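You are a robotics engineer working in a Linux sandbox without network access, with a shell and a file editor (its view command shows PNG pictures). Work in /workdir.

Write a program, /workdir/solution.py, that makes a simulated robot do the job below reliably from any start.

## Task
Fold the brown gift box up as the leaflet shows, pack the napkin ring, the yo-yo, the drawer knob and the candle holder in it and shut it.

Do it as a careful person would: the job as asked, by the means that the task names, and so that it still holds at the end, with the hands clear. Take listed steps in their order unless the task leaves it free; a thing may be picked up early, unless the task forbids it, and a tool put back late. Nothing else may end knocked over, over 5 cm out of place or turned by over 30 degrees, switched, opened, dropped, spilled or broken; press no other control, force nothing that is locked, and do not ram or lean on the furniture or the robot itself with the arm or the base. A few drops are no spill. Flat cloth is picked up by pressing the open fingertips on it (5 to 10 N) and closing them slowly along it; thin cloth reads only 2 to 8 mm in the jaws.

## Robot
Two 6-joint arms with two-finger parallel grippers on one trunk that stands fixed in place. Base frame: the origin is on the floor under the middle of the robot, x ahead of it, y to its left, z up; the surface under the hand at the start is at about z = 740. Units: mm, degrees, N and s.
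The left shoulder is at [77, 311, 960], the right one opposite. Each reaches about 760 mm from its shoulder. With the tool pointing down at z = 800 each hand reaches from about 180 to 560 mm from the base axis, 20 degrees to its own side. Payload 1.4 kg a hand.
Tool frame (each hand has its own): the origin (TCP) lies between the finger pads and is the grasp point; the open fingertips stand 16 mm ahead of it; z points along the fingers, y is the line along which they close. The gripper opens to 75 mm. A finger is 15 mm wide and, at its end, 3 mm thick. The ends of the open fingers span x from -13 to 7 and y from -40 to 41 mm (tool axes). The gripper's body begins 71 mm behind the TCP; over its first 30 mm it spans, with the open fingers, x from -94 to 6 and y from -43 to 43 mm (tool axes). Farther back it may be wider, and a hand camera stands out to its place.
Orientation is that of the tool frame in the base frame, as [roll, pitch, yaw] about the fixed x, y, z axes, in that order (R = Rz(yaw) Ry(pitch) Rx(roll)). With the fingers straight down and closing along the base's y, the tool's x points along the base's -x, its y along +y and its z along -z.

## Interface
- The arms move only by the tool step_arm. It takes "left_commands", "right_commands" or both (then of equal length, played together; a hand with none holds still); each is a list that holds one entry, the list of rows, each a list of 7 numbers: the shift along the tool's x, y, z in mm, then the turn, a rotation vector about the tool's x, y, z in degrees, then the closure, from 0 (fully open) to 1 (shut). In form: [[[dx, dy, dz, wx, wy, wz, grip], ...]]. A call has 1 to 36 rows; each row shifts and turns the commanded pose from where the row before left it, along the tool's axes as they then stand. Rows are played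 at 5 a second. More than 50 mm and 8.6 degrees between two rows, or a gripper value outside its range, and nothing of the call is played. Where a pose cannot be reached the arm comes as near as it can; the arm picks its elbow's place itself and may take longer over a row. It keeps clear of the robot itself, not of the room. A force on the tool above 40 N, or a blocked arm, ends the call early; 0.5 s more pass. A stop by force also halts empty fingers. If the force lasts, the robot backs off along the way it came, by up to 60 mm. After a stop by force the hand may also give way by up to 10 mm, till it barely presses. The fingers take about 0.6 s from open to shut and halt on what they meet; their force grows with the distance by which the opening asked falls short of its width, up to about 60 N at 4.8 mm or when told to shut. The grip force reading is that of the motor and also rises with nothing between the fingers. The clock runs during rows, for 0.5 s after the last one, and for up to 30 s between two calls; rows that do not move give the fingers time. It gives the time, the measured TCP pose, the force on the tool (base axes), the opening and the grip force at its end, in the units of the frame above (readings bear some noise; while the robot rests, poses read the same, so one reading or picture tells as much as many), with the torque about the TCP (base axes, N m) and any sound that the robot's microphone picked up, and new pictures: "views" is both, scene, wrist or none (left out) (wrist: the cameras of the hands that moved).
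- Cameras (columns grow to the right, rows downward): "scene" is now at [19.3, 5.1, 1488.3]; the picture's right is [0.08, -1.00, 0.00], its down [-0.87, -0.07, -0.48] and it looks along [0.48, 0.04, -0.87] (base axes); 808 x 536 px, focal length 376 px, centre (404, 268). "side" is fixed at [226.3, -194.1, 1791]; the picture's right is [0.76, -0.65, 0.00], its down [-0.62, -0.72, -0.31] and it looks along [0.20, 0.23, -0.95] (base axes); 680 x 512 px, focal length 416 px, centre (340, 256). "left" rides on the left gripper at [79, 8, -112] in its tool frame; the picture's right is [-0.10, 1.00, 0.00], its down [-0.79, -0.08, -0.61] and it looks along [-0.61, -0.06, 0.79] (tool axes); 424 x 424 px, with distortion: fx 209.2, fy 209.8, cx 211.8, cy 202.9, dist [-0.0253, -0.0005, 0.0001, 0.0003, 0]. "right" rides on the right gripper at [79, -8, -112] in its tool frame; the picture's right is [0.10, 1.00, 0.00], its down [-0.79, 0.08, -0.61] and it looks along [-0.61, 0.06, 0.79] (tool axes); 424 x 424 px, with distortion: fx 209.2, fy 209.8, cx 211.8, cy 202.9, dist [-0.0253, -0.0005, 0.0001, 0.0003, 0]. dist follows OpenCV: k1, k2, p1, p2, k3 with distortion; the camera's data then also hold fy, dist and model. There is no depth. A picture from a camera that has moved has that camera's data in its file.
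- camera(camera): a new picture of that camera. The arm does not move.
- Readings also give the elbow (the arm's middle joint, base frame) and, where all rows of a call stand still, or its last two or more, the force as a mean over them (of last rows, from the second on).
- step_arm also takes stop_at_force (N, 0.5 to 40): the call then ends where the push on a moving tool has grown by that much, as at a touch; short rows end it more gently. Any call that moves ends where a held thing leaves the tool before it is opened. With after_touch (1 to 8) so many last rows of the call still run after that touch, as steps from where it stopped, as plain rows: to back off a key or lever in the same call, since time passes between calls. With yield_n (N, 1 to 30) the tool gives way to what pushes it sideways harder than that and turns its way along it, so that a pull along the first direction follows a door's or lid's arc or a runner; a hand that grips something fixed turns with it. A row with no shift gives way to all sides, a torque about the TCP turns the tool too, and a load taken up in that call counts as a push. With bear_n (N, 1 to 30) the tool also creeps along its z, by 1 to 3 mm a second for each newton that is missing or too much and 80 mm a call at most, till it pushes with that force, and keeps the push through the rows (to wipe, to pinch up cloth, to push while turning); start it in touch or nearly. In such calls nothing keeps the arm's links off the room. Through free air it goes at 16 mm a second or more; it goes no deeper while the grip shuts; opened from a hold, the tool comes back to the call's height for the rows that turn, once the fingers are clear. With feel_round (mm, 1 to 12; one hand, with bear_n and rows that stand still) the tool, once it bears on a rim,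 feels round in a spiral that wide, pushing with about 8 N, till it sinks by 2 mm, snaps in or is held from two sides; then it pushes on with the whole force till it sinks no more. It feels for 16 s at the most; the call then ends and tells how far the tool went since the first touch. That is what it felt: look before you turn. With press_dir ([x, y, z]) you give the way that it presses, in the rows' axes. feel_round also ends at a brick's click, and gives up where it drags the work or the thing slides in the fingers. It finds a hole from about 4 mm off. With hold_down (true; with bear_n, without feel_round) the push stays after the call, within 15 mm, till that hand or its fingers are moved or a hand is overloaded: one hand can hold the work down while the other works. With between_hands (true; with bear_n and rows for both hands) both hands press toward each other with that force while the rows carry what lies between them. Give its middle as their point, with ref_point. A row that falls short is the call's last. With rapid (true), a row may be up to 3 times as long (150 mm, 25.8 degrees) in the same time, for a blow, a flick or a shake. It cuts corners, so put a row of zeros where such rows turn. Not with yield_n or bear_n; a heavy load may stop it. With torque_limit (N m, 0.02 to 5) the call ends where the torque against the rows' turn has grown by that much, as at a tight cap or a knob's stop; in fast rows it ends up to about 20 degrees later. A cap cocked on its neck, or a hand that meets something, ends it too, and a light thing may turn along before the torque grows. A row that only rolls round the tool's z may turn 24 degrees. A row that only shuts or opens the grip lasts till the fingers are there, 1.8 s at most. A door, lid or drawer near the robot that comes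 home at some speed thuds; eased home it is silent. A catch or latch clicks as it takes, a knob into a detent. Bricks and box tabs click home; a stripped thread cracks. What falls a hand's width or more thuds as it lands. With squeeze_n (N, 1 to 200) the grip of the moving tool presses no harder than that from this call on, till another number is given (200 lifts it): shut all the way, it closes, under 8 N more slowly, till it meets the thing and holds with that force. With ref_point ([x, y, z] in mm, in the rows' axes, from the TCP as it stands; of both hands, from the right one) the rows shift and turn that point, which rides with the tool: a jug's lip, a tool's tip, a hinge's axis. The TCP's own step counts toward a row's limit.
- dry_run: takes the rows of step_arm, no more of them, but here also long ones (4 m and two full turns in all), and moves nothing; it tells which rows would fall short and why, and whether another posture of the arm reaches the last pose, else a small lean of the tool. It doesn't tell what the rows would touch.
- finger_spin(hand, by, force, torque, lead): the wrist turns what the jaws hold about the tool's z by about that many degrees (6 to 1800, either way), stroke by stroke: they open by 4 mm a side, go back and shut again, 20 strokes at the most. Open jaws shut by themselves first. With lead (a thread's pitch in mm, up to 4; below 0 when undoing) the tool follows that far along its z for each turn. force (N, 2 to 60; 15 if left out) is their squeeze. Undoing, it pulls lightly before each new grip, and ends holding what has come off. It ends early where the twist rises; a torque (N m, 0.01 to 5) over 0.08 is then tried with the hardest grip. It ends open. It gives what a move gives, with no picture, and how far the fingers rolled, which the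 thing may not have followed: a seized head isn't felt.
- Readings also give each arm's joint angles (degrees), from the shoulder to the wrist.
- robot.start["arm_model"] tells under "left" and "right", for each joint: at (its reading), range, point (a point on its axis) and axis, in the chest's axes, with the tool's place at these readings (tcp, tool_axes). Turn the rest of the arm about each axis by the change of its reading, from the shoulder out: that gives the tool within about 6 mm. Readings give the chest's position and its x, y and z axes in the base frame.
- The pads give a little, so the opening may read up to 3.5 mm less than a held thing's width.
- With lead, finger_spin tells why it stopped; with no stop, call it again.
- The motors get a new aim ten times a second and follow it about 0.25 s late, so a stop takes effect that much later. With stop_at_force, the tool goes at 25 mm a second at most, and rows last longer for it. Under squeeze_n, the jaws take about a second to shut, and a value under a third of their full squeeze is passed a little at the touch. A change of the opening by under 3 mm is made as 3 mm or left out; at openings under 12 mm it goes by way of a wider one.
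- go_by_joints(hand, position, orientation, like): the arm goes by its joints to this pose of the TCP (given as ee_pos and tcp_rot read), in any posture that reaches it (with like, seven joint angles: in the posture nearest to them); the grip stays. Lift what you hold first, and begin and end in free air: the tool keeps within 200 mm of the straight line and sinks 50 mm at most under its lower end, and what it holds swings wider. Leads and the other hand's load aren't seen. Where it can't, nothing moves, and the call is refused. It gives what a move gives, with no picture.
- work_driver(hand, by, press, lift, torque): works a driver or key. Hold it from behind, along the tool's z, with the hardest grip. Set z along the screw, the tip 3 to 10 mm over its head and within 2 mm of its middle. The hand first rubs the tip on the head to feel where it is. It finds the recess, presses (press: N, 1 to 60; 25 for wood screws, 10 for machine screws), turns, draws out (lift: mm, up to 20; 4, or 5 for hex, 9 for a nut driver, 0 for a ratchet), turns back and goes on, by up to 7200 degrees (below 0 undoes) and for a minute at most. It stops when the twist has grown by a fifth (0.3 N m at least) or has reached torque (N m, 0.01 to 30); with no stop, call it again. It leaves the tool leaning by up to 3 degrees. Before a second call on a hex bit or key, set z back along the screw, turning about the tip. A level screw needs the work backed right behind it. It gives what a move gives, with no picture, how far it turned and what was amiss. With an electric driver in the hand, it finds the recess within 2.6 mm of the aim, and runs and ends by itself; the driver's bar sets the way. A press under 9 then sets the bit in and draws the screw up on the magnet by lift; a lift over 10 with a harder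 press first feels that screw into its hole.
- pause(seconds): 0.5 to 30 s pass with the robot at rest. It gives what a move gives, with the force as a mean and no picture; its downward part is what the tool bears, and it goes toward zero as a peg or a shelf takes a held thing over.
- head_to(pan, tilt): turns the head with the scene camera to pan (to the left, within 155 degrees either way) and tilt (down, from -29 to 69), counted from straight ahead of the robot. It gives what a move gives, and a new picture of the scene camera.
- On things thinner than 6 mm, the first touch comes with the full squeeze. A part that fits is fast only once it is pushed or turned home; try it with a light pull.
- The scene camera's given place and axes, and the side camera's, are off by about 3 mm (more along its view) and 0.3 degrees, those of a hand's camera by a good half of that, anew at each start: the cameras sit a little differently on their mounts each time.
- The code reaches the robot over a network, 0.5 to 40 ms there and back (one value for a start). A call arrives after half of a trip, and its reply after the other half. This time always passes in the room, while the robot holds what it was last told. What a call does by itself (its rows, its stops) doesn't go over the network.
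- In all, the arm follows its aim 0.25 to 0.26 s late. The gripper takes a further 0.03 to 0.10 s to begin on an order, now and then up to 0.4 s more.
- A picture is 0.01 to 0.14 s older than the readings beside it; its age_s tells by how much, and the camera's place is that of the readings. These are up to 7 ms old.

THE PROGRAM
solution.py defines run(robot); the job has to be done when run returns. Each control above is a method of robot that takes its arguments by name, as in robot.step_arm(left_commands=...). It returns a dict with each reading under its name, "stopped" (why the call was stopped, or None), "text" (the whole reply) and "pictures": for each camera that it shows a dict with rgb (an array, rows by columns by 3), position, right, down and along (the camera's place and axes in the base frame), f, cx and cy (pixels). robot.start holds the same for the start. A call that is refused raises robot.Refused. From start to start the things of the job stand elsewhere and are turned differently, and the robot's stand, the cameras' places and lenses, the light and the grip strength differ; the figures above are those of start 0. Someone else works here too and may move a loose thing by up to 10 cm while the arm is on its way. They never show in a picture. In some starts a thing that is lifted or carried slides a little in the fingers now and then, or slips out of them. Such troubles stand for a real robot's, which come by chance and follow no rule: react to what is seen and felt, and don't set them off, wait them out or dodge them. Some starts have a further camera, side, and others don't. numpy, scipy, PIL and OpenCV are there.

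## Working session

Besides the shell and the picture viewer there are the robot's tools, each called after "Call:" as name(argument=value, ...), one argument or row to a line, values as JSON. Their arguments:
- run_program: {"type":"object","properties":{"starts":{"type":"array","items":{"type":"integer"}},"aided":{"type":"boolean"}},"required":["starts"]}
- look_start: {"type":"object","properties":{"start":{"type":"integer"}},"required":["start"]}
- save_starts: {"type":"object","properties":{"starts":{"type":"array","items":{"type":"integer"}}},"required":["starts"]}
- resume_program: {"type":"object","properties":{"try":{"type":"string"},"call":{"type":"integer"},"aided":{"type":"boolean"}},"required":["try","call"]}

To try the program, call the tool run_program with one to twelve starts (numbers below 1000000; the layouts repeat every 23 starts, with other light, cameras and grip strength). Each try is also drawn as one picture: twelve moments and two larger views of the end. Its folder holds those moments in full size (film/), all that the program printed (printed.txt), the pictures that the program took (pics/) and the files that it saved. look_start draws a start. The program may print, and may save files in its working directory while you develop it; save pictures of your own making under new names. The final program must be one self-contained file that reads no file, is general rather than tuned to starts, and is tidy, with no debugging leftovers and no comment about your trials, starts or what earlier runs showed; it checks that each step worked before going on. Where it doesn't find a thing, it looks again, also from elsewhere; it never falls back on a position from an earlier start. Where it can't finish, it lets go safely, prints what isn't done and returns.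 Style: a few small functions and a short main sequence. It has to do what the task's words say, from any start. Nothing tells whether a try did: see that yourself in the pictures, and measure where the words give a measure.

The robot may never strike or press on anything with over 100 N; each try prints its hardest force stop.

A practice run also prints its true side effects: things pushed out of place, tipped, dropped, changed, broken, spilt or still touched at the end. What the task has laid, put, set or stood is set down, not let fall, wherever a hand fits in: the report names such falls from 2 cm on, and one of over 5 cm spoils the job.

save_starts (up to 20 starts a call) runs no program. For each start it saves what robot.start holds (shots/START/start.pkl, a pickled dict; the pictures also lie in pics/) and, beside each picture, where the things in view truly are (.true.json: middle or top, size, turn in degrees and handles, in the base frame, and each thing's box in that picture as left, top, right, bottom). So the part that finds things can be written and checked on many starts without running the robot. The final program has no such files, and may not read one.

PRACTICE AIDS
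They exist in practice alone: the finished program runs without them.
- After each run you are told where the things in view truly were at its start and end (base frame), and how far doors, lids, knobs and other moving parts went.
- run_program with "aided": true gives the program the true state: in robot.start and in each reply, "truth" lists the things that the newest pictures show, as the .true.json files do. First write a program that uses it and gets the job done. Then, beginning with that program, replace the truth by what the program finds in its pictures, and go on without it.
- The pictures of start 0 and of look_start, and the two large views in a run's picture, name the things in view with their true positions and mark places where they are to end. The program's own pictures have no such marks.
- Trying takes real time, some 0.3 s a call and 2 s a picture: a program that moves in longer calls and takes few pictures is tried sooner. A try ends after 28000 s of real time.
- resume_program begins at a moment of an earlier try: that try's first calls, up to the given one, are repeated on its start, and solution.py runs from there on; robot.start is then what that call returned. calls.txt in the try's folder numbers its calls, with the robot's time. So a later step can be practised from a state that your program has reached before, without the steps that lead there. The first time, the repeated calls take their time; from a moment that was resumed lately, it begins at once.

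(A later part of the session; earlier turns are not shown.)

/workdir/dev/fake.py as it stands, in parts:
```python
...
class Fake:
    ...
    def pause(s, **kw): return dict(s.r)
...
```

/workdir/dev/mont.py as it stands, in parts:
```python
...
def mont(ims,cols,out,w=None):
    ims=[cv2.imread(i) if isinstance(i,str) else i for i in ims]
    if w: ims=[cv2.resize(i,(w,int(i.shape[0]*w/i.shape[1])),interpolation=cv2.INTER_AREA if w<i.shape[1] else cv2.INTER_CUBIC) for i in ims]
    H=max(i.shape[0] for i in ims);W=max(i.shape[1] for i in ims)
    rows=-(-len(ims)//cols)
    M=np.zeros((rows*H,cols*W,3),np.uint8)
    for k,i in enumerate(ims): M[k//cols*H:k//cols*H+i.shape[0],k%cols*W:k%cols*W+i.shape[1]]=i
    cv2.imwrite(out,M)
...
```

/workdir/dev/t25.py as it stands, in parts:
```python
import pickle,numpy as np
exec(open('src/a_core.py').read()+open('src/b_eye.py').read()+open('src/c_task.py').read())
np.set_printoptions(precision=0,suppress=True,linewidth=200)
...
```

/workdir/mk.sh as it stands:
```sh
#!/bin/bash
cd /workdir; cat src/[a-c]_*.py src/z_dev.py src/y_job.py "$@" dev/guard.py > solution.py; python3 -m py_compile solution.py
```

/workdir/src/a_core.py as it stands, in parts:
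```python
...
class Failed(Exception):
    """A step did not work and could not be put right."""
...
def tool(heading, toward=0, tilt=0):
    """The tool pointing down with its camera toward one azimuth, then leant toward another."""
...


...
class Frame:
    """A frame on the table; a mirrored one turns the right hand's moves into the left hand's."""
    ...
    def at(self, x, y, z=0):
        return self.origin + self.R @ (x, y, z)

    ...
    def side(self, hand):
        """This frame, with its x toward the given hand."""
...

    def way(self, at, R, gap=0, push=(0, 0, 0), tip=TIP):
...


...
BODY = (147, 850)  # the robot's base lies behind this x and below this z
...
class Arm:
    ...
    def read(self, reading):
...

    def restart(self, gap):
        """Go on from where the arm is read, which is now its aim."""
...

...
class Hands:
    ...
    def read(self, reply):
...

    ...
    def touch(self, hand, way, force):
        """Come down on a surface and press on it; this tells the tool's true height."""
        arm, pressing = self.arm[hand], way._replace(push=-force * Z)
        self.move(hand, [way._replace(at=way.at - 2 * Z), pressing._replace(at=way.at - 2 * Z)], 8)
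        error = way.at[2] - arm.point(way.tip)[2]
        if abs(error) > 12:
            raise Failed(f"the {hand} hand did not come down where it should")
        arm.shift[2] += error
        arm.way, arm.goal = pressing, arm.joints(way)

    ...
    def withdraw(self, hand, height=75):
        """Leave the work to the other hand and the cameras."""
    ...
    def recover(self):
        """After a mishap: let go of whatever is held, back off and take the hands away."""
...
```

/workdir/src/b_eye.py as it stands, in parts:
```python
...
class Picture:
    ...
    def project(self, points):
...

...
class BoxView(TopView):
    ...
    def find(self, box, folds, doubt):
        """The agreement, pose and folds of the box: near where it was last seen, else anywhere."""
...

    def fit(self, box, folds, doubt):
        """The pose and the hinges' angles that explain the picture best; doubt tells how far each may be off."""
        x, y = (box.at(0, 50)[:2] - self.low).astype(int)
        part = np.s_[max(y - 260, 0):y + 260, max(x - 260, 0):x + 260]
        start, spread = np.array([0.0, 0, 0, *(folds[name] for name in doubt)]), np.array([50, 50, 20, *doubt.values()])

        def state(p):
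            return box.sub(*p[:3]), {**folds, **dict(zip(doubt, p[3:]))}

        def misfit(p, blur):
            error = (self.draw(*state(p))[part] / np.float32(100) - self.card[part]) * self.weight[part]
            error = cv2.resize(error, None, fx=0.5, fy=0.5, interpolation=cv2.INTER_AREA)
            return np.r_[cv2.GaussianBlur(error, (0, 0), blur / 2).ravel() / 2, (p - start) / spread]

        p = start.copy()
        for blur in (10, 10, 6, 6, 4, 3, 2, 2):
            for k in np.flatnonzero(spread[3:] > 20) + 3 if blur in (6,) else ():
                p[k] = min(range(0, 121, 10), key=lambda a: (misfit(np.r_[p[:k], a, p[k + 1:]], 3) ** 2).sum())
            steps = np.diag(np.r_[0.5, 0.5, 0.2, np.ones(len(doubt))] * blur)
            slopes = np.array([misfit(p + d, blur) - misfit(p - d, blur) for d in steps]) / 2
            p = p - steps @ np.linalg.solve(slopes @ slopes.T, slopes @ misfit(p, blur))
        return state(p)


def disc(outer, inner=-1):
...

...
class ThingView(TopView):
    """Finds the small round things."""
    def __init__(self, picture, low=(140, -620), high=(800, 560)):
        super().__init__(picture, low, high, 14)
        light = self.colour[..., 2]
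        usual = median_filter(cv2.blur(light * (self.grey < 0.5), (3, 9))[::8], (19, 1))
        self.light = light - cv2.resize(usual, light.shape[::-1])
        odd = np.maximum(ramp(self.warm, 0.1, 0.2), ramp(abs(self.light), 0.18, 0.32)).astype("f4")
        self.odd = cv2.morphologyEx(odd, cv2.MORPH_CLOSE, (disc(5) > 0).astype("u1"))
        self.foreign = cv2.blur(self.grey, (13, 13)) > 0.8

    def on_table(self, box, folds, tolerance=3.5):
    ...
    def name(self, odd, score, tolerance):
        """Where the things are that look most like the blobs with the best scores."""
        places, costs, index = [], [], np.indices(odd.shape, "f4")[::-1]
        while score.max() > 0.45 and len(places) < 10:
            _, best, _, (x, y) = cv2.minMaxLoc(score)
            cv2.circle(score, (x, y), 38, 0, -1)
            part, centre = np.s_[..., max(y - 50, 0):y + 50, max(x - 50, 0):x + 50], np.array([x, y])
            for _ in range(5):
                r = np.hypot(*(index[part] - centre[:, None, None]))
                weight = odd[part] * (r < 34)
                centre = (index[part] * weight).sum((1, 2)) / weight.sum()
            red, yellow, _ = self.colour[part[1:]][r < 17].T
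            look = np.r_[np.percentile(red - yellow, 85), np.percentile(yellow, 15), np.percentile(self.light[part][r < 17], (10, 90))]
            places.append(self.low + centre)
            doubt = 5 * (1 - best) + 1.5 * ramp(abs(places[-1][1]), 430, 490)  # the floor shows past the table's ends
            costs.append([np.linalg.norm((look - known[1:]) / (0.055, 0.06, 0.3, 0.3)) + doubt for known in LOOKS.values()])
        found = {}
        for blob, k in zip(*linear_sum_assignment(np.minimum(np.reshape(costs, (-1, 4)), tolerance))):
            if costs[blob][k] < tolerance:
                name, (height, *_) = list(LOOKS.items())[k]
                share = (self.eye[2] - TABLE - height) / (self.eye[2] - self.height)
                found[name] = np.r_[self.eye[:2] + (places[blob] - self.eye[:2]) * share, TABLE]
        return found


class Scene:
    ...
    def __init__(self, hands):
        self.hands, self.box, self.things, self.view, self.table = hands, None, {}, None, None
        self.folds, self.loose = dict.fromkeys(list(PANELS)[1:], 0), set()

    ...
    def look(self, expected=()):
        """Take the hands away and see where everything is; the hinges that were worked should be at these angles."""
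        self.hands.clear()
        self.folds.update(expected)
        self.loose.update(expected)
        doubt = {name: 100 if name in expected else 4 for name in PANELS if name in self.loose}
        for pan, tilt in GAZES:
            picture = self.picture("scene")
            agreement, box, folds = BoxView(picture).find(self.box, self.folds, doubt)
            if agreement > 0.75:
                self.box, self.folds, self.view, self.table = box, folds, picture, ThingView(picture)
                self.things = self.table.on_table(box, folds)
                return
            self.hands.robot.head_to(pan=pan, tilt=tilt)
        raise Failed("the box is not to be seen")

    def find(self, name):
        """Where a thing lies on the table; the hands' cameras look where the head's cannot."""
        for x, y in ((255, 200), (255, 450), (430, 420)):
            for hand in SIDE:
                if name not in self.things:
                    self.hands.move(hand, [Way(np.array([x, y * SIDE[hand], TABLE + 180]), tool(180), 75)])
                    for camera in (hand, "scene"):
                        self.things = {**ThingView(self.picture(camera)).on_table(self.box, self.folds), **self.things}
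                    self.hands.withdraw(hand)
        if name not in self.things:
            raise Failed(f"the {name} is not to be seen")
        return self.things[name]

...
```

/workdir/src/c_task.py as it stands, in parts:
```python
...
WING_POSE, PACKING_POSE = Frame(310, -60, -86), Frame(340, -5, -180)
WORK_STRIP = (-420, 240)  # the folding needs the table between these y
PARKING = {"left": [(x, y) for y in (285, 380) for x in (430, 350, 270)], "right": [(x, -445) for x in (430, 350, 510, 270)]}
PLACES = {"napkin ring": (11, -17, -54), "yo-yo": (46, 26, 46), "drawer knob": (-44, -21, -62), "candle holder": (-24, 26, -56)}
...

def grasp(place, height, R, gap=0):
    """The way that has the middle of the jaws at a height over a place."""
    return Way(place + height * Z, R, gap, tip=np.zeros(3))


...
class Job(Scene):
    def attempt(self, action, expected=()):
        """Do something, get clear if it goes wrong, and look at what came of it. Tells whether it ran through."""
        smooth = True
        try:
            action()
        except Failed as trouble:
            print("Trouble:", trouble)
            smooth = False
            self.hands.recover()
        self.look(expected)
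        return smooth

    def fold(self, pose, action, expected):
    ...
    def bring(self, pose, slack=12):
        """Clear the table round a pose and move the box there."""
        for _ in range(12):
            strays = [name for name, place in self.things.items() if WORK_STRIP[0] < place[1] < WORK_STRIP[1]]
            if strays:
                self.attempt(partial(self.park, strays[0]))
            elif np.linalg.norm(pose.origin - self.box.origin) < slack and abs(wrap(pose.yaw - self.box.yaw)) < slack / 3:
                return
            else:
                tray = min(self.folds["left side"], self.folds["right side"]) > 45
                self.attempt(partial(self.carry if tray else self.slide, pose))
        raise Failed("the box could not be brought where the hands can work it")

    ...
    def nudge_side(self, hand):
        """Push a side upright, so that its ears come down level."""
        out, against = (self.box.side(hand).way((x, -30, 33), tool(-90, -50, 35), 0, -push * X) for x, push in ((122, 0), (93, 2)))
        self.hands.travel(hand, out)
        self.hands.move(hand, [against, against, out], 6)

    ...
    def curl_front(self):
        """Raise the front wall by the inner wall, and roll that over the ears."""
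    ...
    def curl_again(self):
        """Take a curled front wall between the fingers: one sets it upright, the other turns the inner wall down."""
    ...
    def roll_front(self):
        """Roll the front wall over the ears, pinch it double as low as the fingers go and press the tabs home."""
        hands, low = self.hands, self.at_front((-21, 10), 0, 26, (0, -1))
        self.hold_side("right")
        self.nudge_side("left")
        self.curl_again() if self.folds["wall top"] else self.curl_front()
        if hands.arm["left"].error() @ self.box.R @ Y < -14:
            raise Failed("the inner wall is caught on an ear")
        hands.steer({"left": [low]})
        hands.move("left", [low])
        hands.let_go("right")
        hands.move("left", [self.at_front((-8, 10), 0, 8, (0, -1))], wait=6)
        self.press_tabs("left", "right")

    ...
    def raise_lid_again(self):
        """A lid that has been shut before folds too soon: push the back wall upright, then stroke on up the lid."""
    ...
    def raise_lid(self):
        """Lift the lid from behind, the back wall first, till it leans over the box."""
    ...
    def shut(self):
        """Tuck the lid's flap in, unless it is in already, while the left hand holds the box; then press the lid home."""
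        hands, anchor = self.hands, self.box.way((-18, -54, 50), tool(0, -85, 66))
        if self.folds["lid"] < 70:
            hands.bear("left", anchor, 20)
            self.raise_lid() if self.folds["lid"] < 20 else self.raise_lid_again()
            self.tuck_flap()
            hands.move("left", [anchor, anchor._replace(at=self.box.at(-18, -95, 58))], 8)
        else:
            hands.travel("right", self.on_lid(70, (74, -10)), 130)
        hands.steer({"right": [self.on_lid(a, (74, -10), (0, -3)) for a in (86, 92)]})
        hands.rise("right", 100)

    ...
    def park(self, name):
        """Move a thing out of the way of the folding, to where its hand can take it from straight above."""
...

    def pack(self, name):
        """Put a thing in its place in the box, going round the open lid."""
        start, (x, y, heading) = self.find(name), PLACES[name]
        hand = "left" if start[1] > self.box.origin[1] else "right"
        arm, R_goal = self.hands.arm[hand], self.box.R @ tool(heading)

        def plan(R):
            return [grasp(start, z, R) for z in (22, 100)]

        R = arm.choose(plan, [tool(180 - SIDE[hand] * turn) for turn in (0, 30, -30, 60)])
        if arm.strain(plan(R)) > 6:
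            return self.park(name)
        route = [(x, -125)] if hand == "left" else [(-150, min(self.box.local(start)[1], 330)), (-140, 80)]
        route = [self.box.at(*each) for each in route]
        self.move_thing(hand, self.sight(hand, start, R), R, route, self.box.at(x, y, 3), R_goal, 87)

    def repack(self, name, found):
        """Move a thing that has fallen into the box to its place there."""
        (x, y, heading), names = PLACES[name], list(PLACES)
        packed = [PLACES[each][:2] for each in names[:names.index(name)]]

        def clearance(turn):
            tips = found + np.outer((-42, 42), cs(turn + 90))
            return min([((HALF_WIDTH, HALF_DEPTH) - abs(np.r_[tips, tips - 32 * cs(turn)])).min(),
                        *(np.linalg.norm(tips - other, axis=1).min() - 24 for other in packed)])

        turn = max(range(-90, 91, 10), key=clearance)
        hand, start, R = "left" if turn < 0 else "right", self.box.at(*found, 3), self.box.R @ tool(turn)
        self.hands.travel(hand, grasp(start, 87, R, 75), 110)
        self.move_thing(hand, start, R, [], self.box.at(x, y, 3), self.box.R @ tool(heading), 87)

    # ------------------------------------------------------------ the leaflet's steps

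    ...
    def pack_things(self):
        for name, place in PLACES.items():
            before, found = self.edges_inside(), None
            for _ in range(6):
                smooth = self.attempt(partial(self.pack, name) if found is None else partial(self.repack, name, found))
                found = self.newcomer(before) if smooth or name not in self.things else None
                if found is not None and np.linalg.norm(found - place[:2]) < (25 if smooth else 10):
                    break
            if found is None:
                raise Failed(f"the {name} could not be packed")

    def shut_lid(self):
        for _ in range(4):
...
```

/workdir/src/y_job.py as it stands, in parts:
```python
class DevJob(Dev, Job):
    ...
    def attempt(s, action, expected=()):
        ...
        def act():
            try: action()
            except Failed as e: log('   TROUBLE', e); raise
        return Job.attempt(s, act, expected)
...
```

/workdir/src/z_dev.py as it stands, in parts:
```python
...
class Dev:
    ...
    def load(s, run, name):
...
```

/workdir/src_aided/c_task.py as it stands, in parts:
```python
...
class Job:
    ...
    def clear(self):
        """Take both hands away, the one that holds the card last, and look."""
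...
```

```bash
cd /workdir && cat runs/127*/log.txt; ls runs/127*/
```

```text
   #0 [340.  -2. 181.] (1.3 -0.1 -0.5) [CH]
973 l find<run [  82. -198.  179.] e [-1.  5. -1.] F [ 2. -1. -1.] w75.0 
978 r find<run [ 89. 195. 179.] e [ 1. -1. -1.] F [ 2.  2. -1.] w75.0 
[ 175. -154.  740.]
981s c554 pack drawer knob
   TEXT ['hover', 'hover'] ["right hand out of reach, approached as far as the arm can: row 5 (row 5: the arm would meet the robot's body; short by 6.0 mm and 0.0 degrees)"]
988 r hover<hover [168. 140.  60.] e [-18.   6.   8.] F [-1. -0. -1.] w75.0 STOP
   TROUBLE an arm was stopped
   TEXT ['let_go', 'recover'] ["right hand out of reach, approached as far as the arm can: row 1 (row 1: the arm would meet the robot's body; short by 4.0 mm and 1.0 degrees)"]
988 r let_go<recover [172. 134.  43.] e [ 16.  -6. -49.] F [-3. -1. -2.] w75.0 STOP
992 r let_go<recover [155. 131.  92.] e [-0. -3.  2.] F [ 1. -1. -2.] w69.9 
   #6 [342.   3. 182.] (1.4 0.0 0.0) [CH]
calls.txt
film
film.png
free.txt
log.txt
mark_c554.pkl
pics
printed.txt
snap000_scene.pkl
snap001_left.pkl
snap002_scene.pkl
snap003_right.pkl
snap004_scene.pkl
snap005_right.pkl
snap006_scene.pkl
solution.py
```

```bash
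cd /workdir && cat > dev/t32.py <<'EOF'
import sys, pickle, glob
exec(open('/workdir/src/a_core.py').read() + open('/workdir/src/b_eye.py').read())
sys.path.insert(0,'/workdir/dev')
from mont import mont
np.set_printoptions(precision=0, suppress=True, linewidth=200)
ims=[]
d = pickle.load(open('/workdir/runs/127_start100/mark_c554.pkl','rb')); box = Frame(*d['box']); folds = d['job']['folds']
for f in sys.argv[1:]:
    r = pickle.load(open(glob.glob('/workdir/runs/'+f)[0],'rb')); c=list(r['pictures'])[0]
    P = Picture(r['pictures'][c]); P.position, P.axes = r['mount']
    place=np.array([175.,-154]); V = ThingView(P, place-150, place+150)
    print(f, P.position, V.on_table(box, folds, 6))
    x, y = np.meshgrid(np.arange(25, 325), np.arange(-304, -4))
    px = P.project(np.dstack([x, y, np.full(x.shape, 754)])).astype('f4')
    ims += [cv2.remap(r['pictures'][c]['rgb'][...,::-1], px, None, cv2.INTER_LINEAR)] + [cv2.cvtColor(np.clip(a,0,255).astype('u1'), cv2.COLOR_GRAY2BGR) for a in (V.odd*255, V.grey*255, V.light*100+128, V.warm*400+128)]
mont(ims,5,'/workdir/v/m.png')
EOF
python3 dev/t32.py '127*/snap005*' '127*/snap003*' '127*/snap000*' '126*/snap000*'
```

```text
127*/snap005* [ 219. -159.  946.] {'drawer knob': array([ 157., -139.,  740.])}
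127*/snap003* [ 176. -207. 1046.] {'drawer knob': array([ 176., -154.,  740.])}
127*/snap000* [  16.   -3. 1485.] {}
126*/snap000* [ 218. -165.  945.] {'drawer knob': array([ 158., -142.,  740.])}
```

View /workdir/v/m.png

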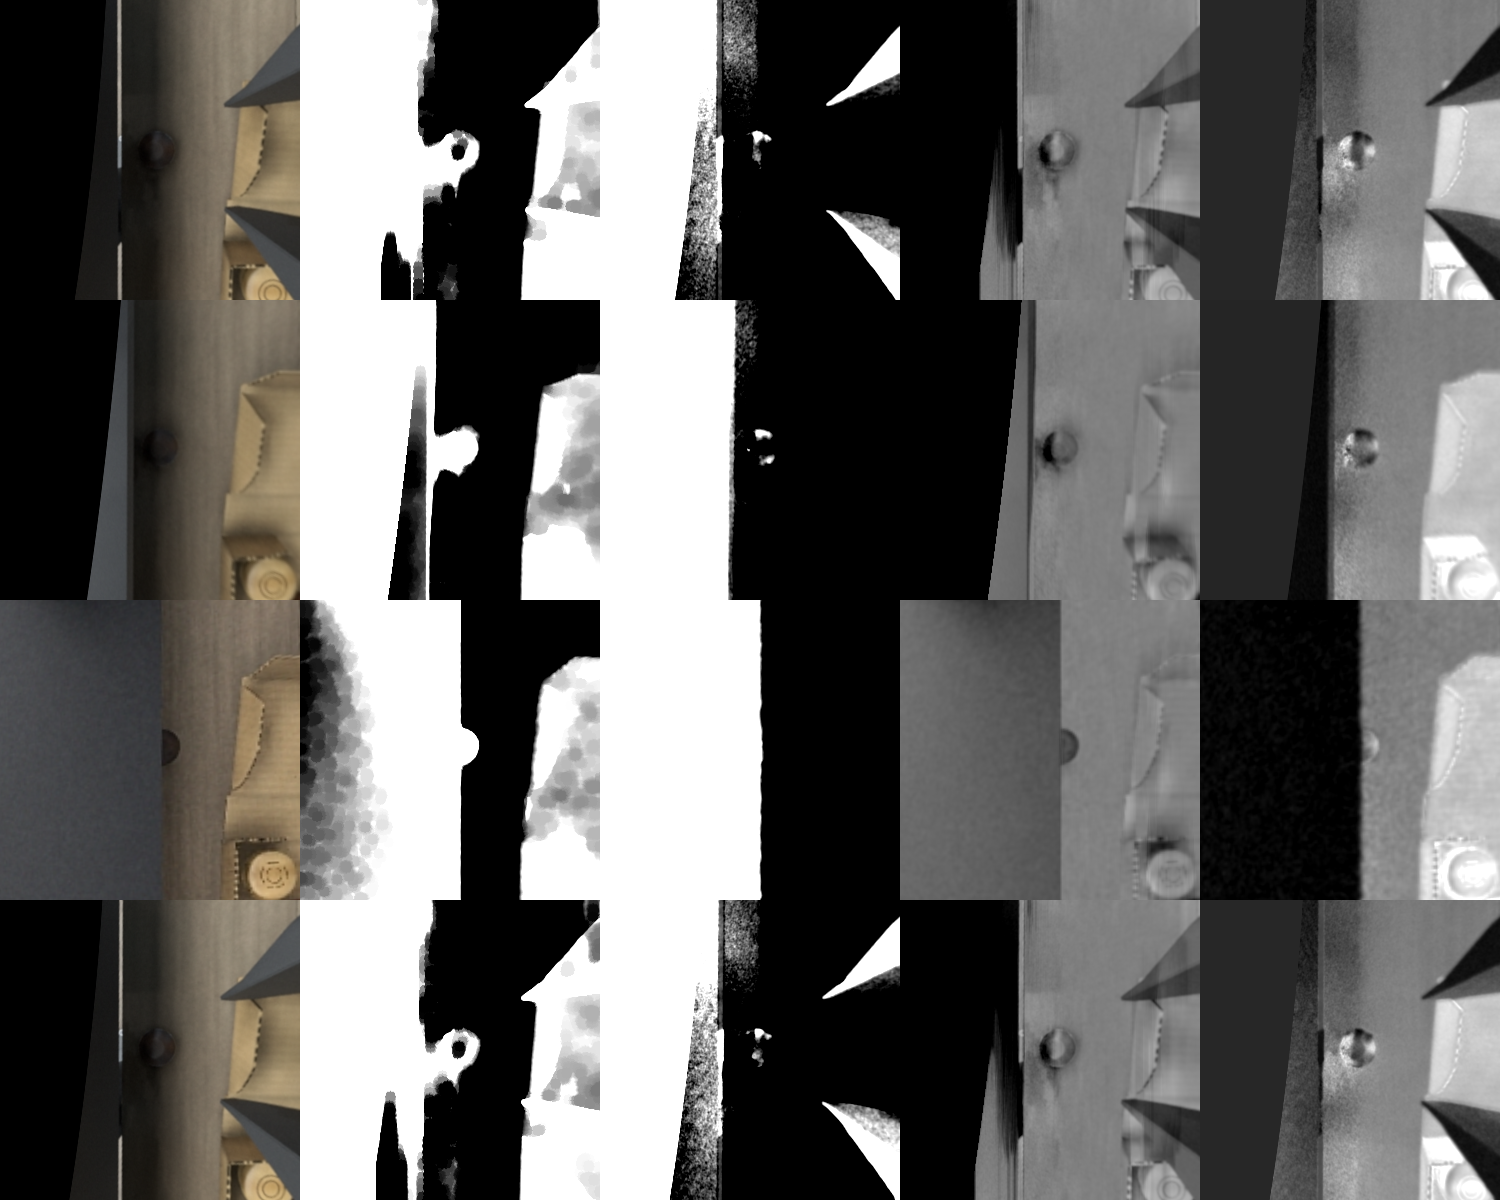

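```bash
cd /workdir && python3 - <<'EOF'
p='src/b_eye.py'; s=open(p).read()
s=s.replace("""        self.foreign = cv2.blur(self.grey, (13, 13)) > 0.8
""","""        self.foreign = (cv2.blur(self.grey, (13, 13)) > 0.8) | (np.arange(low[0], high[0]) < BODY[0] + 17)
""")
s=s.replace("""        self.hands, self.box, self.things, self.view, self.table = hands, None, {}, None, None
""","""        self.hands, self.box, self.view, self.table = hands, None, None, None
        self.things, self.last_seen = {}, {}
""")
s=s.replace("""                self.things = self.table.on_table(box, folds)
                return
""","""                self.things = self.table.on_table(box, folds)
                self.last_seen.update(self.things)
                return
""")
s=s.replace("""                    self.hands.withdraw(hand)
        if name not in self.things:""","""                    self.hands.withdraw(hand)
        self.last_seen.update(self.things)
        if name not in self.things:""")
open(p,'w').write(s)
p='src/c_task.py'; s=open(p).read()
s=s.replace("""            strays = [name for name, place in self.things.items() if WORK_STRIP[0] < place[1] < WORK_STRIP[1]]
            if strays:
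                self.attempt(partial(self.park, strays[0]))
""","""            strays = [name for name, place in self.last_seen.items() if in_the_way(place)]
            if strays:
                self.attempt(partial(self.clear_away, strays[0]))
""")
s=s.replace("""WORK_STRIP = (-420, 240)  # the folding needs the table between these y
""","")
s=s.replace("""def grasp(place""","""def in_the_way(place):
    \"\"\"Whether a place is on the strip of the table that the folding needs.\"\"\"
    return -420 < place[1] < 240


def grasp(place""")
s=s.replace("""    def pack(self, name):""","""    def clear_away(self, name):
        del self.last_seen[name]
        if in_the_way(self.find(name)):
            self.park(name)

    def pack(self, name):""")
s=s.replace("""                raise Failed(f"the {name} could not be packed")
""","""                raise Failed(f"the {name} could not be packed")
        self.last_seen.clear()
""")
open(p,'w').write(s)
EOF
python3 dev/t32.py '127*/snap005*' '127*/snap003*' '127*/snap000*' '126*/snap000*'; cat dev/t24.py | head -50
```

```text
127*/snap005* [ 219. -159.  946.] {}
127*/snap003* [ 176. -207. 1046.] {'drawer knob': array([ 182., -155.,  740.])}
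127*/snap000* [  16.   -3. 1485.] {}
126*/snap000* [ 218. -165.  945.] {}
import sys,pickle,glob,numpy as np,cv2
src=open('src/a_core.py').read()+open('src/b_eye.py').read()
src=src.replace("            places.append(self.low + centre)","            places.append(self.low + centre); print(places[-1], round(best,2), look)")
src=src.replace("        found = {}\n","        found = {}; print(np.array(costs))\n")
exec(src)
np.set_printoptions(precision=2,suppress=True)
ims=[]
for f in sys.argv[1:]:
    d=pickle.load(open(f,'rb')); t=d['truth']; t=t['things'] if isinstance(t,dict) else t
    T={x['name'].replace('brown gift box ', '').replace('brown gift ', '').replace('lid wing', 'wing').replace('lid flap', 'flap'): x for x in t}
    p=Picture(d['pictures']['scene']); b=T['box']; box=Frame(*b['centre'][:2],b['yaw'])
    folds={n:round(T.get(n,{}).get('now',0)) for n in list(PANELS)[1:]}
    v=ThingView(p); s=v.on_table(box,folds); print(s)
    im=d['pictures']['scene']['rgb'][...,::-1].copy()
    for n,c in s.items(): cv2.circle(im,tuple(int(x) for x in p.project(c+14*Z)),18,(0,0,255),1)
    ims.append(im[60:460])
cv2.imwrite('v/m.png',np.vstack(ims))
```

```bash
cd /workdir && python3 - <<'EOF'
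p='src/b_eye.py'; s=open(p).read()
s=s.replace("""(cv2.blur(self.grey, (13, 13)) > 0.8) | (np.arange(low[0], high[0]) < BODY[0] + 17)""","""cv2.blur(self.grey, (13, 13)) > 0.8""")
s=s.replace("""(disc(5) > 0).astype("u1"))
""","""(disc(5) > 0).astype("u1"))
        self.odd[:, np.arange(low[0], high[0]) < BODY[0] + 17] = 0  # the robot's base and its shadow
""")
open(p,'w').write(s)
EOF
python3 dev/t32.py '127*/snap005*' '127*/snap003*' '127*/snap000*' '126*/snap000*'; cat dev/t23.py
```

```text
127*/snap005* [ 219. -159.  946.] {'drawer knob': array([ 181., -146.,  740.])}
127*/snap003* [ 176. -207. 1046.] {'drawer knob': array([ 182., -155.,  740.])}
127*/snap000* [  16.   -3. 1485.] {}
126*/snap000* [ 218. -165.  945.] {'drawer knob': array([ 182., -150.,  740.])}
import sys,pickle,glob,re,numpy as np,cv2
from multiprocessing import Pool
src=open('src/a_core.py').read()+open(sys.argv[1]).read()
src=src.replace("                name, (height, *_) =","                self.cost = {**getattr(self,'cost',{}), list(LOOKS)[k]: costs[blob][k]}\n                name, (height, *_) =")
exec(src)
np.set_printoptions(precision=2,suppress=True,linewidth=200)
def one(f):
    cv2.setNumThreads(1)
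    d=pickle.load(open(f,'rb'))
    if f.startswith('shots'):
        t=__import__('json').load(open(glob.glob(f[:-9]+'**/*scene*.true.json',recursive=True)[0]))
    else: t=d.get('truth')
    if not t: return []
    t=t['things'] if isinstance(t,dict) else t
    T={x['name'].replace('brown gift box ', '').replace('brown gift ', '').replace('lid wing', 'wing').replace('lid flap', 'flap'): x for x in t}
    if 'box' not in T: return []
    p=Picture(d['pictures']['scene']); b=T['box']; box=Frame(*b['centre'][:2],b['yaw'])
    folds={n:round(T.get(n,{}).get('now',0)) for n in list(PANELS)[1:]}
    v=ThingView(p); seen=v.on_table(box,folds); out=[]
    for n in LOOKS:
        c=np.array(T[n]['centre'][:2],float) if n in T else None
        inbox=c is not None and np.linalg.norm(c-box.origin[:2])<110
        if n in seen:
            e=np.linalg.norm(seen[n][:2]-c) if c is not None else 999
            out.append((n,'ok' if e<20 else 'wrong',f,v.cost[n],seen[n][:2],c))
        elif c is not None and not inbox: out.append((n,'miss',f,0,None,c))
    return out
fs=glob.glob('shots/*/start.pkl')
for r in sorted(glob.glob('runs/*')):
    if int(r[5:8])>=90: fs+=sorted(glob.glob(r+'/snap*_scene.pkl'))[::3]
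res=[x for o in Pool().map(one,fs) for x in o]
for n in LOOKS:
    ok=[x[3] for x in res if x[:2]==(n,'ok')]
    print(n,len(ok),np.percentile(ok,(50,90,98,100)),'miss',sum(x[:2]==(n,'miss') for x in res))
for x in res:
    if x[1]!='ok' or x[3]>2.6: print(*x[:3],round(x[3],1),*x[4:])
```

```bash
cd /workdir && timeout 560 python3 dev/t23.py src/b_eye.py | cut -c1-160 | (head -4; grep -v " ok " | head -20); cat > dev/f7.py <<'EOF'
def run(robot):
    j = DevJob(robot); H = j.hands; j.load('125_start100', 'c541')
    r = robot.pause(seconds=0.5); H.read(r)
    for a in H.arm.values(): a.restart(75)
    H.lost = {'left', 'right'}; j.look()
    for n in ('napkin ring', 'yo-yo'): PLACES[n + '_'] = PLACES.pop(n)
    for n in ('napkin ring', 'yo-yo'): PLACES.pop(n + '_')
    j.pack_things(); j.shut_lid()
EOF
./mk.sh dev/f7.py
```

```text
napkin ring 350 [0.54 1.07 2.81 3.29] miss 12
yo-yo 362 [0.35 0.7  2.37 3.28] miss 11
drawer knob 371 [0.88 1.67 1.87 3.23] miss 15
candle holder 397 [0.54 0.82 1.08 3.3 ] miss 6
 runs/115_start5/snap019_scene.pkl 0 None [ 426. -445.]
napkin ring miss runs/115_start5/snap027_scene.pkl 0 None [425. 285.]
yo-yo miss runs/115_start5/snap027_scene.pkl 0 None [374. 356.]
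drawer knob miss runs/126_start100/snap001_scene.pkl 0 None [ 187. -154.]
candle holder miss runs/126_start100/snap001_scene.pkl 0 None [ 440. -437.]
drawer knob miss runs/127_start100/snap000_scene.pkl 0 None [ 187. -154.]
drawer knob miss runs/127_start100/snap006_scene.pkl 0 None [ 187. -154.]
```

Call:
resume_program(
  try="124_start100",
  call=528,
  aided=true,
)

```text
start 100: the program ran to its end; ended at 1211 s after 141 calls; force stops 0; side effects: none; picture: runs/128_start100/film.png
truly, at the start (base frame, mm): brown gift box middle [331.0, 11.0, 741.0], turned -94.0 degrees; napkin ring middle [407.0, 230.0, 754.0], turned -12.0 degrees; brown gift box inside top [333.0, 11.0, 743.0], turned -94.0 degrees; yo-yo middle [282.0, 300.0, 754.0], turned 101.0 degrees; drawer knob middle [238.0, -162.0, 753.0], turned 57.0 degrees; candle holder middle [342.0, -235.0, 753.0], turned 2.0 degrees; brown gift box right front ear middle [237.0, -97.0, 741.0], turned to -0.0 degrees (shut 90.0, open 0.0); brown gift box left front ear middle [252.0, 131.0, 741.0], turned to -0.0 degrees (shut 90.0, open 0.0); brown gift box right side middle [324.0, -103.0, 741.0], turned to 0.0 degrees (shut 90.0, open 0.0); brown gift box left side middle [338.0, 125.0, 741.0], turned to 0.0 degrees (shut 90.0, open 0.0); brown gift box front wall middle [247.0, 17.0, 741.0], turned to -0.0 degrees (shut 90.0, open 0.0); brown gift box wall top middle [221.0, 18.0, 741.0], turned to -0.0 degrees (shut 90.0, open 0.0); brown gift box inner wall middle [196.0, 20.0, 741.0], turned to 0.0 degrees (shut 90.0, open 0.0); brown gift box left back ear middle [422.0, 120.0, 741.0], turned to 0.0 degrees (shut 90.0, open 0.0); brown gift box right back ear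 middle [407.0, -108.0, 741.0], turned to 0.0 degrees (shut 90.0, open 0.0); brown gift box back wall middle [415.0, 6.0, 741.0], turned to -0.0 degrees (shut 90.0, open 0.0)
truly, at the end (base frame, mm): brown gift box middle [356.0, 41.0, 741.0], turned -172.0 degrees; napkin ring middle [337.0, 53.0, 757.0], turned -58.0 degrees; brown gift box inside top [356.0, 39.0, 743.0], turned -172.0 degrees; yo-yo middle [301.0, 19.0, 757.0], turned -176.0 degrees; drawer knob middle [397.0, 65.0, 756.0], turned 3.0 degrees; candle holder middle [382.0, 23.0, 756.0], turned -31.0 degrees; brown gift box wall top middle [348.0, 99.0, 786.0], turned to 91.0 degrees (shut 90.0, open 0.0); box leaflet middle [653.0, 390.0, 873.0], turned -82.0 degrees; brown gift box front wall middle [347.0, 102.0, 764.0], turned to 89.3 degrees (shut 90.0, open 0.0); brown gift box inner wall middle [348.0, 95.0, 764.0], turned to 88.1 degrees (shut 90.0, open 0.0); brown gift box lid flap middle [349.0, 91.0, 766.0], turned to 85.7 degrees (shut 90.0, open 0.0); brown gift box lid middle [357.0, 34.0, 785.0], turned to 93.9 degrees (shut 90.0, open 0.0); brown gift box left side middle [447.0, 54.0, 764.0], turned to 89.4 degrees (shut 90.0, open 0.0); brown gift box left lid wing middle [439.0, 48.0, 769.0], turned to 102.5 degrees (shut 90.0, open 0.0); brown gift box right back ear middle [299.0, -26.0, 763.0], turned to 89.5 degrees (shut 90.0, open 0.0); brown gift box right side middle [266.0, 28.0, 764.0], turned to 91.5 degrees (shut 90.0, open 0.0)
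truly, parts that move: brown gift box right front ear turns from 90 (shut) to 0 (open) degrees: -0 at the start, -0 to -0 on the way, -0 at the end; brown gift box left front ear turns from 90 (shut) to 0 (open) degrees: -0 at the start, -0 to -0 on the way, -0 at the end; brown gift box right side turns from 90 (shut) to 0 (open) degrees: 0 at the start, 0 to 91.7 on the way, 91.5 at the end; brown gift box left side turns from 90 (shut) to 0 (open) degrees: 0 at the start, 0 to 89.7 on the way, 89.4 at the end; brown gift box front wall turns from 90 (shut) to 0 (open) degrees: -0 at the start, -0 to 89.4 on the way, 89.3 at the end; brown gift box wall top turns from 90 (shut) to 0 (open) degrees: -0 at the start, -0 to 91 on the way, 91 at the end; brown gift box inner wall turns from 90 (shut) to 0 (open) degrees: 0 at the start, 0 to 91.2 on the way, 88.1 at the end; brown gift box left back ear turns from 90 (shut) to 0 (open) degrees: 0 at the start, 0 to 89.6 on the way, 89.4 at the end
Trouble: the jaws missed a thing
```

```bash
cd /workdir && cat runs/128*/log.txt | cut -c1-220
```

```text
   #0 [340.  -2. 181.] (1.3 -0.1 -0.5) [CH]
970s c546 pack drawer knob
   picked r [ 182. -148.] true [ 187. -154.] tilt 20 w34
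   #6 [346.  31. 183.] (1.5 -0.2 -0.5) [DK CH]
   in [50. 34.]
1015s c575 repack drawer knob [50. 34.]
   hover error r [4. 6. 8.]
   hover error r [ 4.  7. 36.]
   TROUBLE the jaws missed a thing
   #7 [357.  28. 183.] (1.0 -0.4 0.2) [DK CH]
1039s c586 pack drawer knob
   picked r [ 352. -442.] true [ 354. -438.] tilt 0 w34
   hover error r [ 4.  2. -6.]
   #9 [360.  29. 184.] (1.3 0.4 -0.3) [CH]
   in [-43. -17.]
1075s c607 pack candle holder
   picked r [ 435. -443.] true [ 440. -437.] tilt 0 w33
   #11 [355.  36. 188.] (1.5 -0.4 -0.1) []
   in [-22.  38.]
1111s c628 shut
   #12 [353.  36. 188.] (0.7 -1.4 -0.2) BW=89 LID=92/94 F=65/86 []
```

```bash
cd /workdir && python3 - <<'EOF'
p='src/c_task.py'; s=open(p).read()
s=s.replace('''        """Do something, get clear if it goes wrong, and look at what came of it. Tells whether it ran through."""
        smooth = True
        try:
            action()
        except Failed as trouble:
            print("Trouble:", trouble)
            smooth = False
            self.hands.recover()
        self.look(expected)
        return smooth
''','''        """Do something, get clear if it goes wrong, and look at what came of it. Passes on the action's result."""
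        result = None
        try:
            result = action()
        except Failed as trouble:
            print("Trouble:", trouble)
            self.hands.recover()
        self.look(expected)
        return result
''')
s=s.replace('''        """Put a thing in its place in the box, going round the open lid."""''','''        """Put a thing in its place in the box, going round the open lid. Tells whether it went there."""''')
s=s.replace('''            return self.park(name)
''','''            self.park(name)
            return False
''')
s=s.replace('''self.box.at(x, y, 3), R_goal, 87)
''','''self.box.at(x, y, 3), R_goal, 87)
        return True
''')
s=s.replace('''self.box.R @ tool(heading), 87)
''','''self.box.R @ tool(heading), 87)
        return True
''')
s=s.replace("smooth = self.attempt(partial(self.pack","put = self.attempt(partial(self.pack").replace("if smooth or name not in","if put or name not in").replace("(25 if smooth else 10)","(25 if put else 10)")
open(p,'w').write(s)
p='src/y_job.py'; s=open(p).read()
s=s.replace("            try: action()\n","            try: return action()\n")
open(p,'w').write(s)
EOF
grep -n smooth src/*.py
cat > dev/ends.py <<'EOF'
import sys,glob,cv2,numpy as np,json
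sys.path.insert(0,'/workdir/dev')
from mont import mont
ims=[]
for d in sorted(glob.glob(f'/workdir/runs/{sys.argv[1]}_*')):
    fs=sorted(glob.glob(d+'/pics/*_scene.png'), key=lambda f:int(f.split('/')[-1].split('_')[0]))
    pair=[]
    for f in fs[-2:]:
        c=json.load(open(f[:-4]+'.json')); c=c.get('camera',c)
        v=(np.array([340,-25,760])-c['position'])@np.c_[c['right'],c['down'],c['along']]
        u=(v[:2]/v[2]*c['f']+(c['cx'],c['cy'])).astype(int)
        im=cv2.imread(f)[u[1]-58:u[1]+58,u[0]-(58 if not pair else 58):u[0]+(58 if not pair else 34)]
        pair.append(cv2.resize(im,None,fx=1.8,fy=1.8,interpolation=cv2.INTER_CUBIC))
    im=np.hstack(pair); cv2.putText(im,d.split('start')[-1],(3,16),0,.55,(0,0,255),2); ims.append(im)
mont(ims,4,'/workdir/v/m.png')
EOF
python3 dev/ends.py 124
```

```text
(no output)
```

View /workdir/v/m.png

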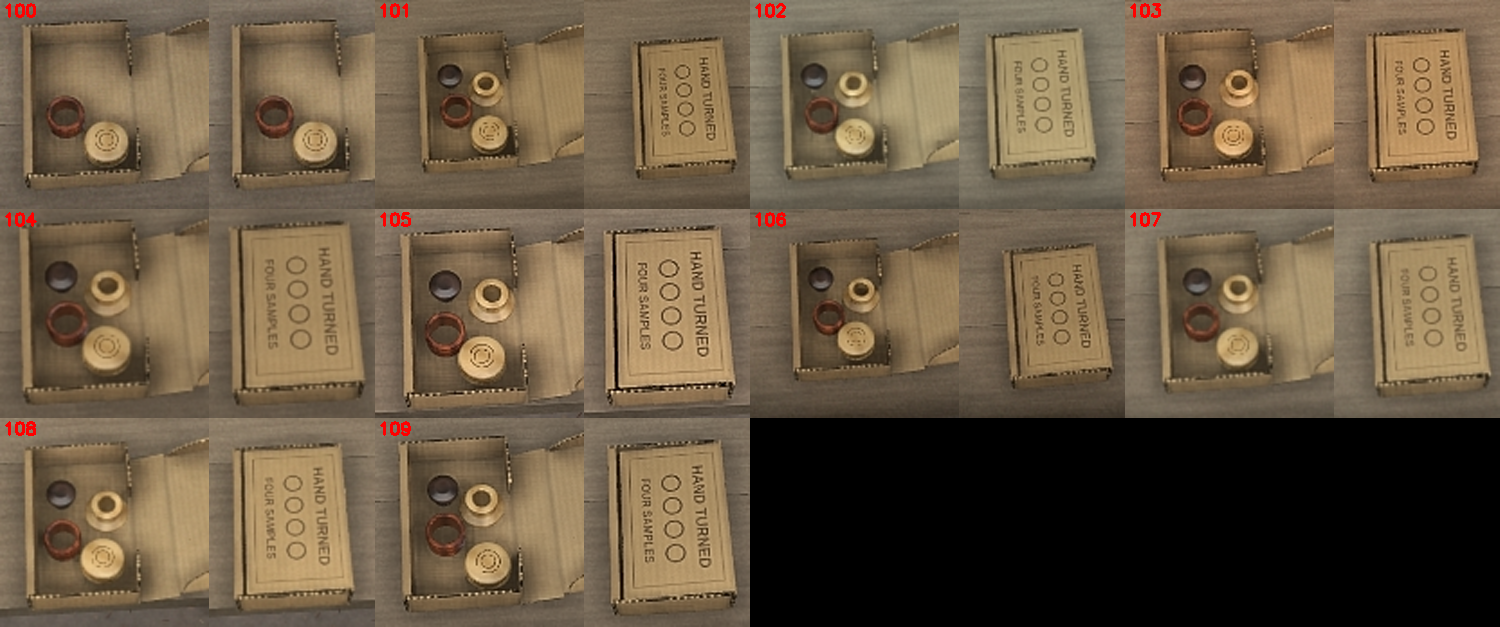

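```bash
cd /workdir && for s in 103 107 108; do echo $s; awk '$4=="camera"{printf "%s@%d ", $1, $2} $4=="go_by_joints"{printf "[GO %s] ", $1}' runs/124_start$s/calls.txt; echo; done; head -c 600 runs/124_start107/printed.txt
```

```text
103
4@6 6@10 8@12 10@14 12@18 14@22 16@25 18@27 20@29 22@33 24@37 28@41 45@67 48@71 65@96 69@101 86@128 90@133 107@159 126@199 145@238 147@243 149@245 151@247 153@250 155@254 157@257 159@260 161@262 163@265 165@269 181@311 197@351 231@406 262@458 282@515 302@573 314@603 325@625 337@655 381@746 392@770 430@833 484@911 522@973 534@1002 563@1054 566@1057 [GO 574] [GO 576] 577@1076 581@1081 598@1110 602@1115 618@1142 622@1147 639@1179 643@1184 660@1214 718@1320 
107
4@6 6@10 8@12 10@14 12@18 14@22 16@25 18@27 20@29 22@33 24@36 28@42 46@68 50@72 67@98 71@103 88@128 92@132 109@157 128@196 130@200 132@202 134@204 136@208 138@212 140@215 142@217 144@219 146@223 148@226 164@267 180@308 215@362 249@416 269@471 289@528 301@557 312@579 324@609 366@695 377@720 423@789 [GO 431] [GO 434] 435@810 485@883 497@912 528@964 532@969 549@998 553@1003 570@1031 574@1036 590@1066 594@1071 611@1101 660@1197 
108
4@6 6@10 8@12 10@14 12@17 14@21 16@25 18@28 20@30 22@33 24@37 28@42 44@67 48@72 65@99 84@139 103@179 105@183 107@185 109@188 111@191 113@195 115@198 117@201 119@203 121@206 123@210 139@251 155@291 188@345 221@398 241@455 261@511 273@541 284@564 295@593 [GO 337] [GO 340] 341@685 352@710 398@780 447@853 459@882 489@934 493@939 509@967 513@971 530@1001 534@1006 551@1038 555@1043 572@1074 631@1181 
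Trouble: an arm was stopped
The box is folded, packed and shut.
```

```bash
cd /workdir && python3 - <<'EOF'
p='src/a_core.py'; s=open(p).read()
s=s.replace("pressing._replace(at=way.at - 2 * Z)], 8)","pressing._replace(at=way.at - 2 * Z)], 4)")
open(p,'w').write(s)
p='src/b_eye.py'; s=open(p).read()
s=s.replace("""            look = np.r_[np.percentile(red - yellow, 85), np.percentile(yellow, 15), np.percentile(self.light[part][r < 17], (10, 90))]
""","""            look = np.r_[np.percentile(red - yellow, 85), np.percentile(yellow, 15),
                         np.percentile(self.light[part][r < 17], (10, 90))]
""")
s=s.replace("if blur in (6,) else ()","if blur == 6 else ()")
open(p,'w').write(s)
p='src/c_task.py'; s=open(p).read()
s=s.replace("""        out, against = (self.box.side(hand).way((x, -30, 33), tool(-90, -50, 35), 0, -push * X) for x, push in ((122, 0), (93, 2)))
""","""        out, against = (self.box.side(hand).way((x, -30, 33), tool(-90, -50, 35), 0, -push * X)
                        for x, push in ((122, 0), (93, 2)))
""")
s=s.replace("""            self.raise_lid() if self.folds["lid"] < 20 else self.raise_lid_again()
""","""            if self.folds["lid"] < 20:
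                self.raise_lid()
            else:
                self.raise_lid_again()
""")
s=s.replace("""        self.curl_again() if self.folds["wall top"] else self.curl_front()
""","""        if self.folds["wall top"]:
            self.curl_again()
        else:
            self.curl_front()
""")
open(p,'w').write(s)
EOF
./fin.sh; cp solution.py dev/final_v2.py
```

```text
(no output)
```

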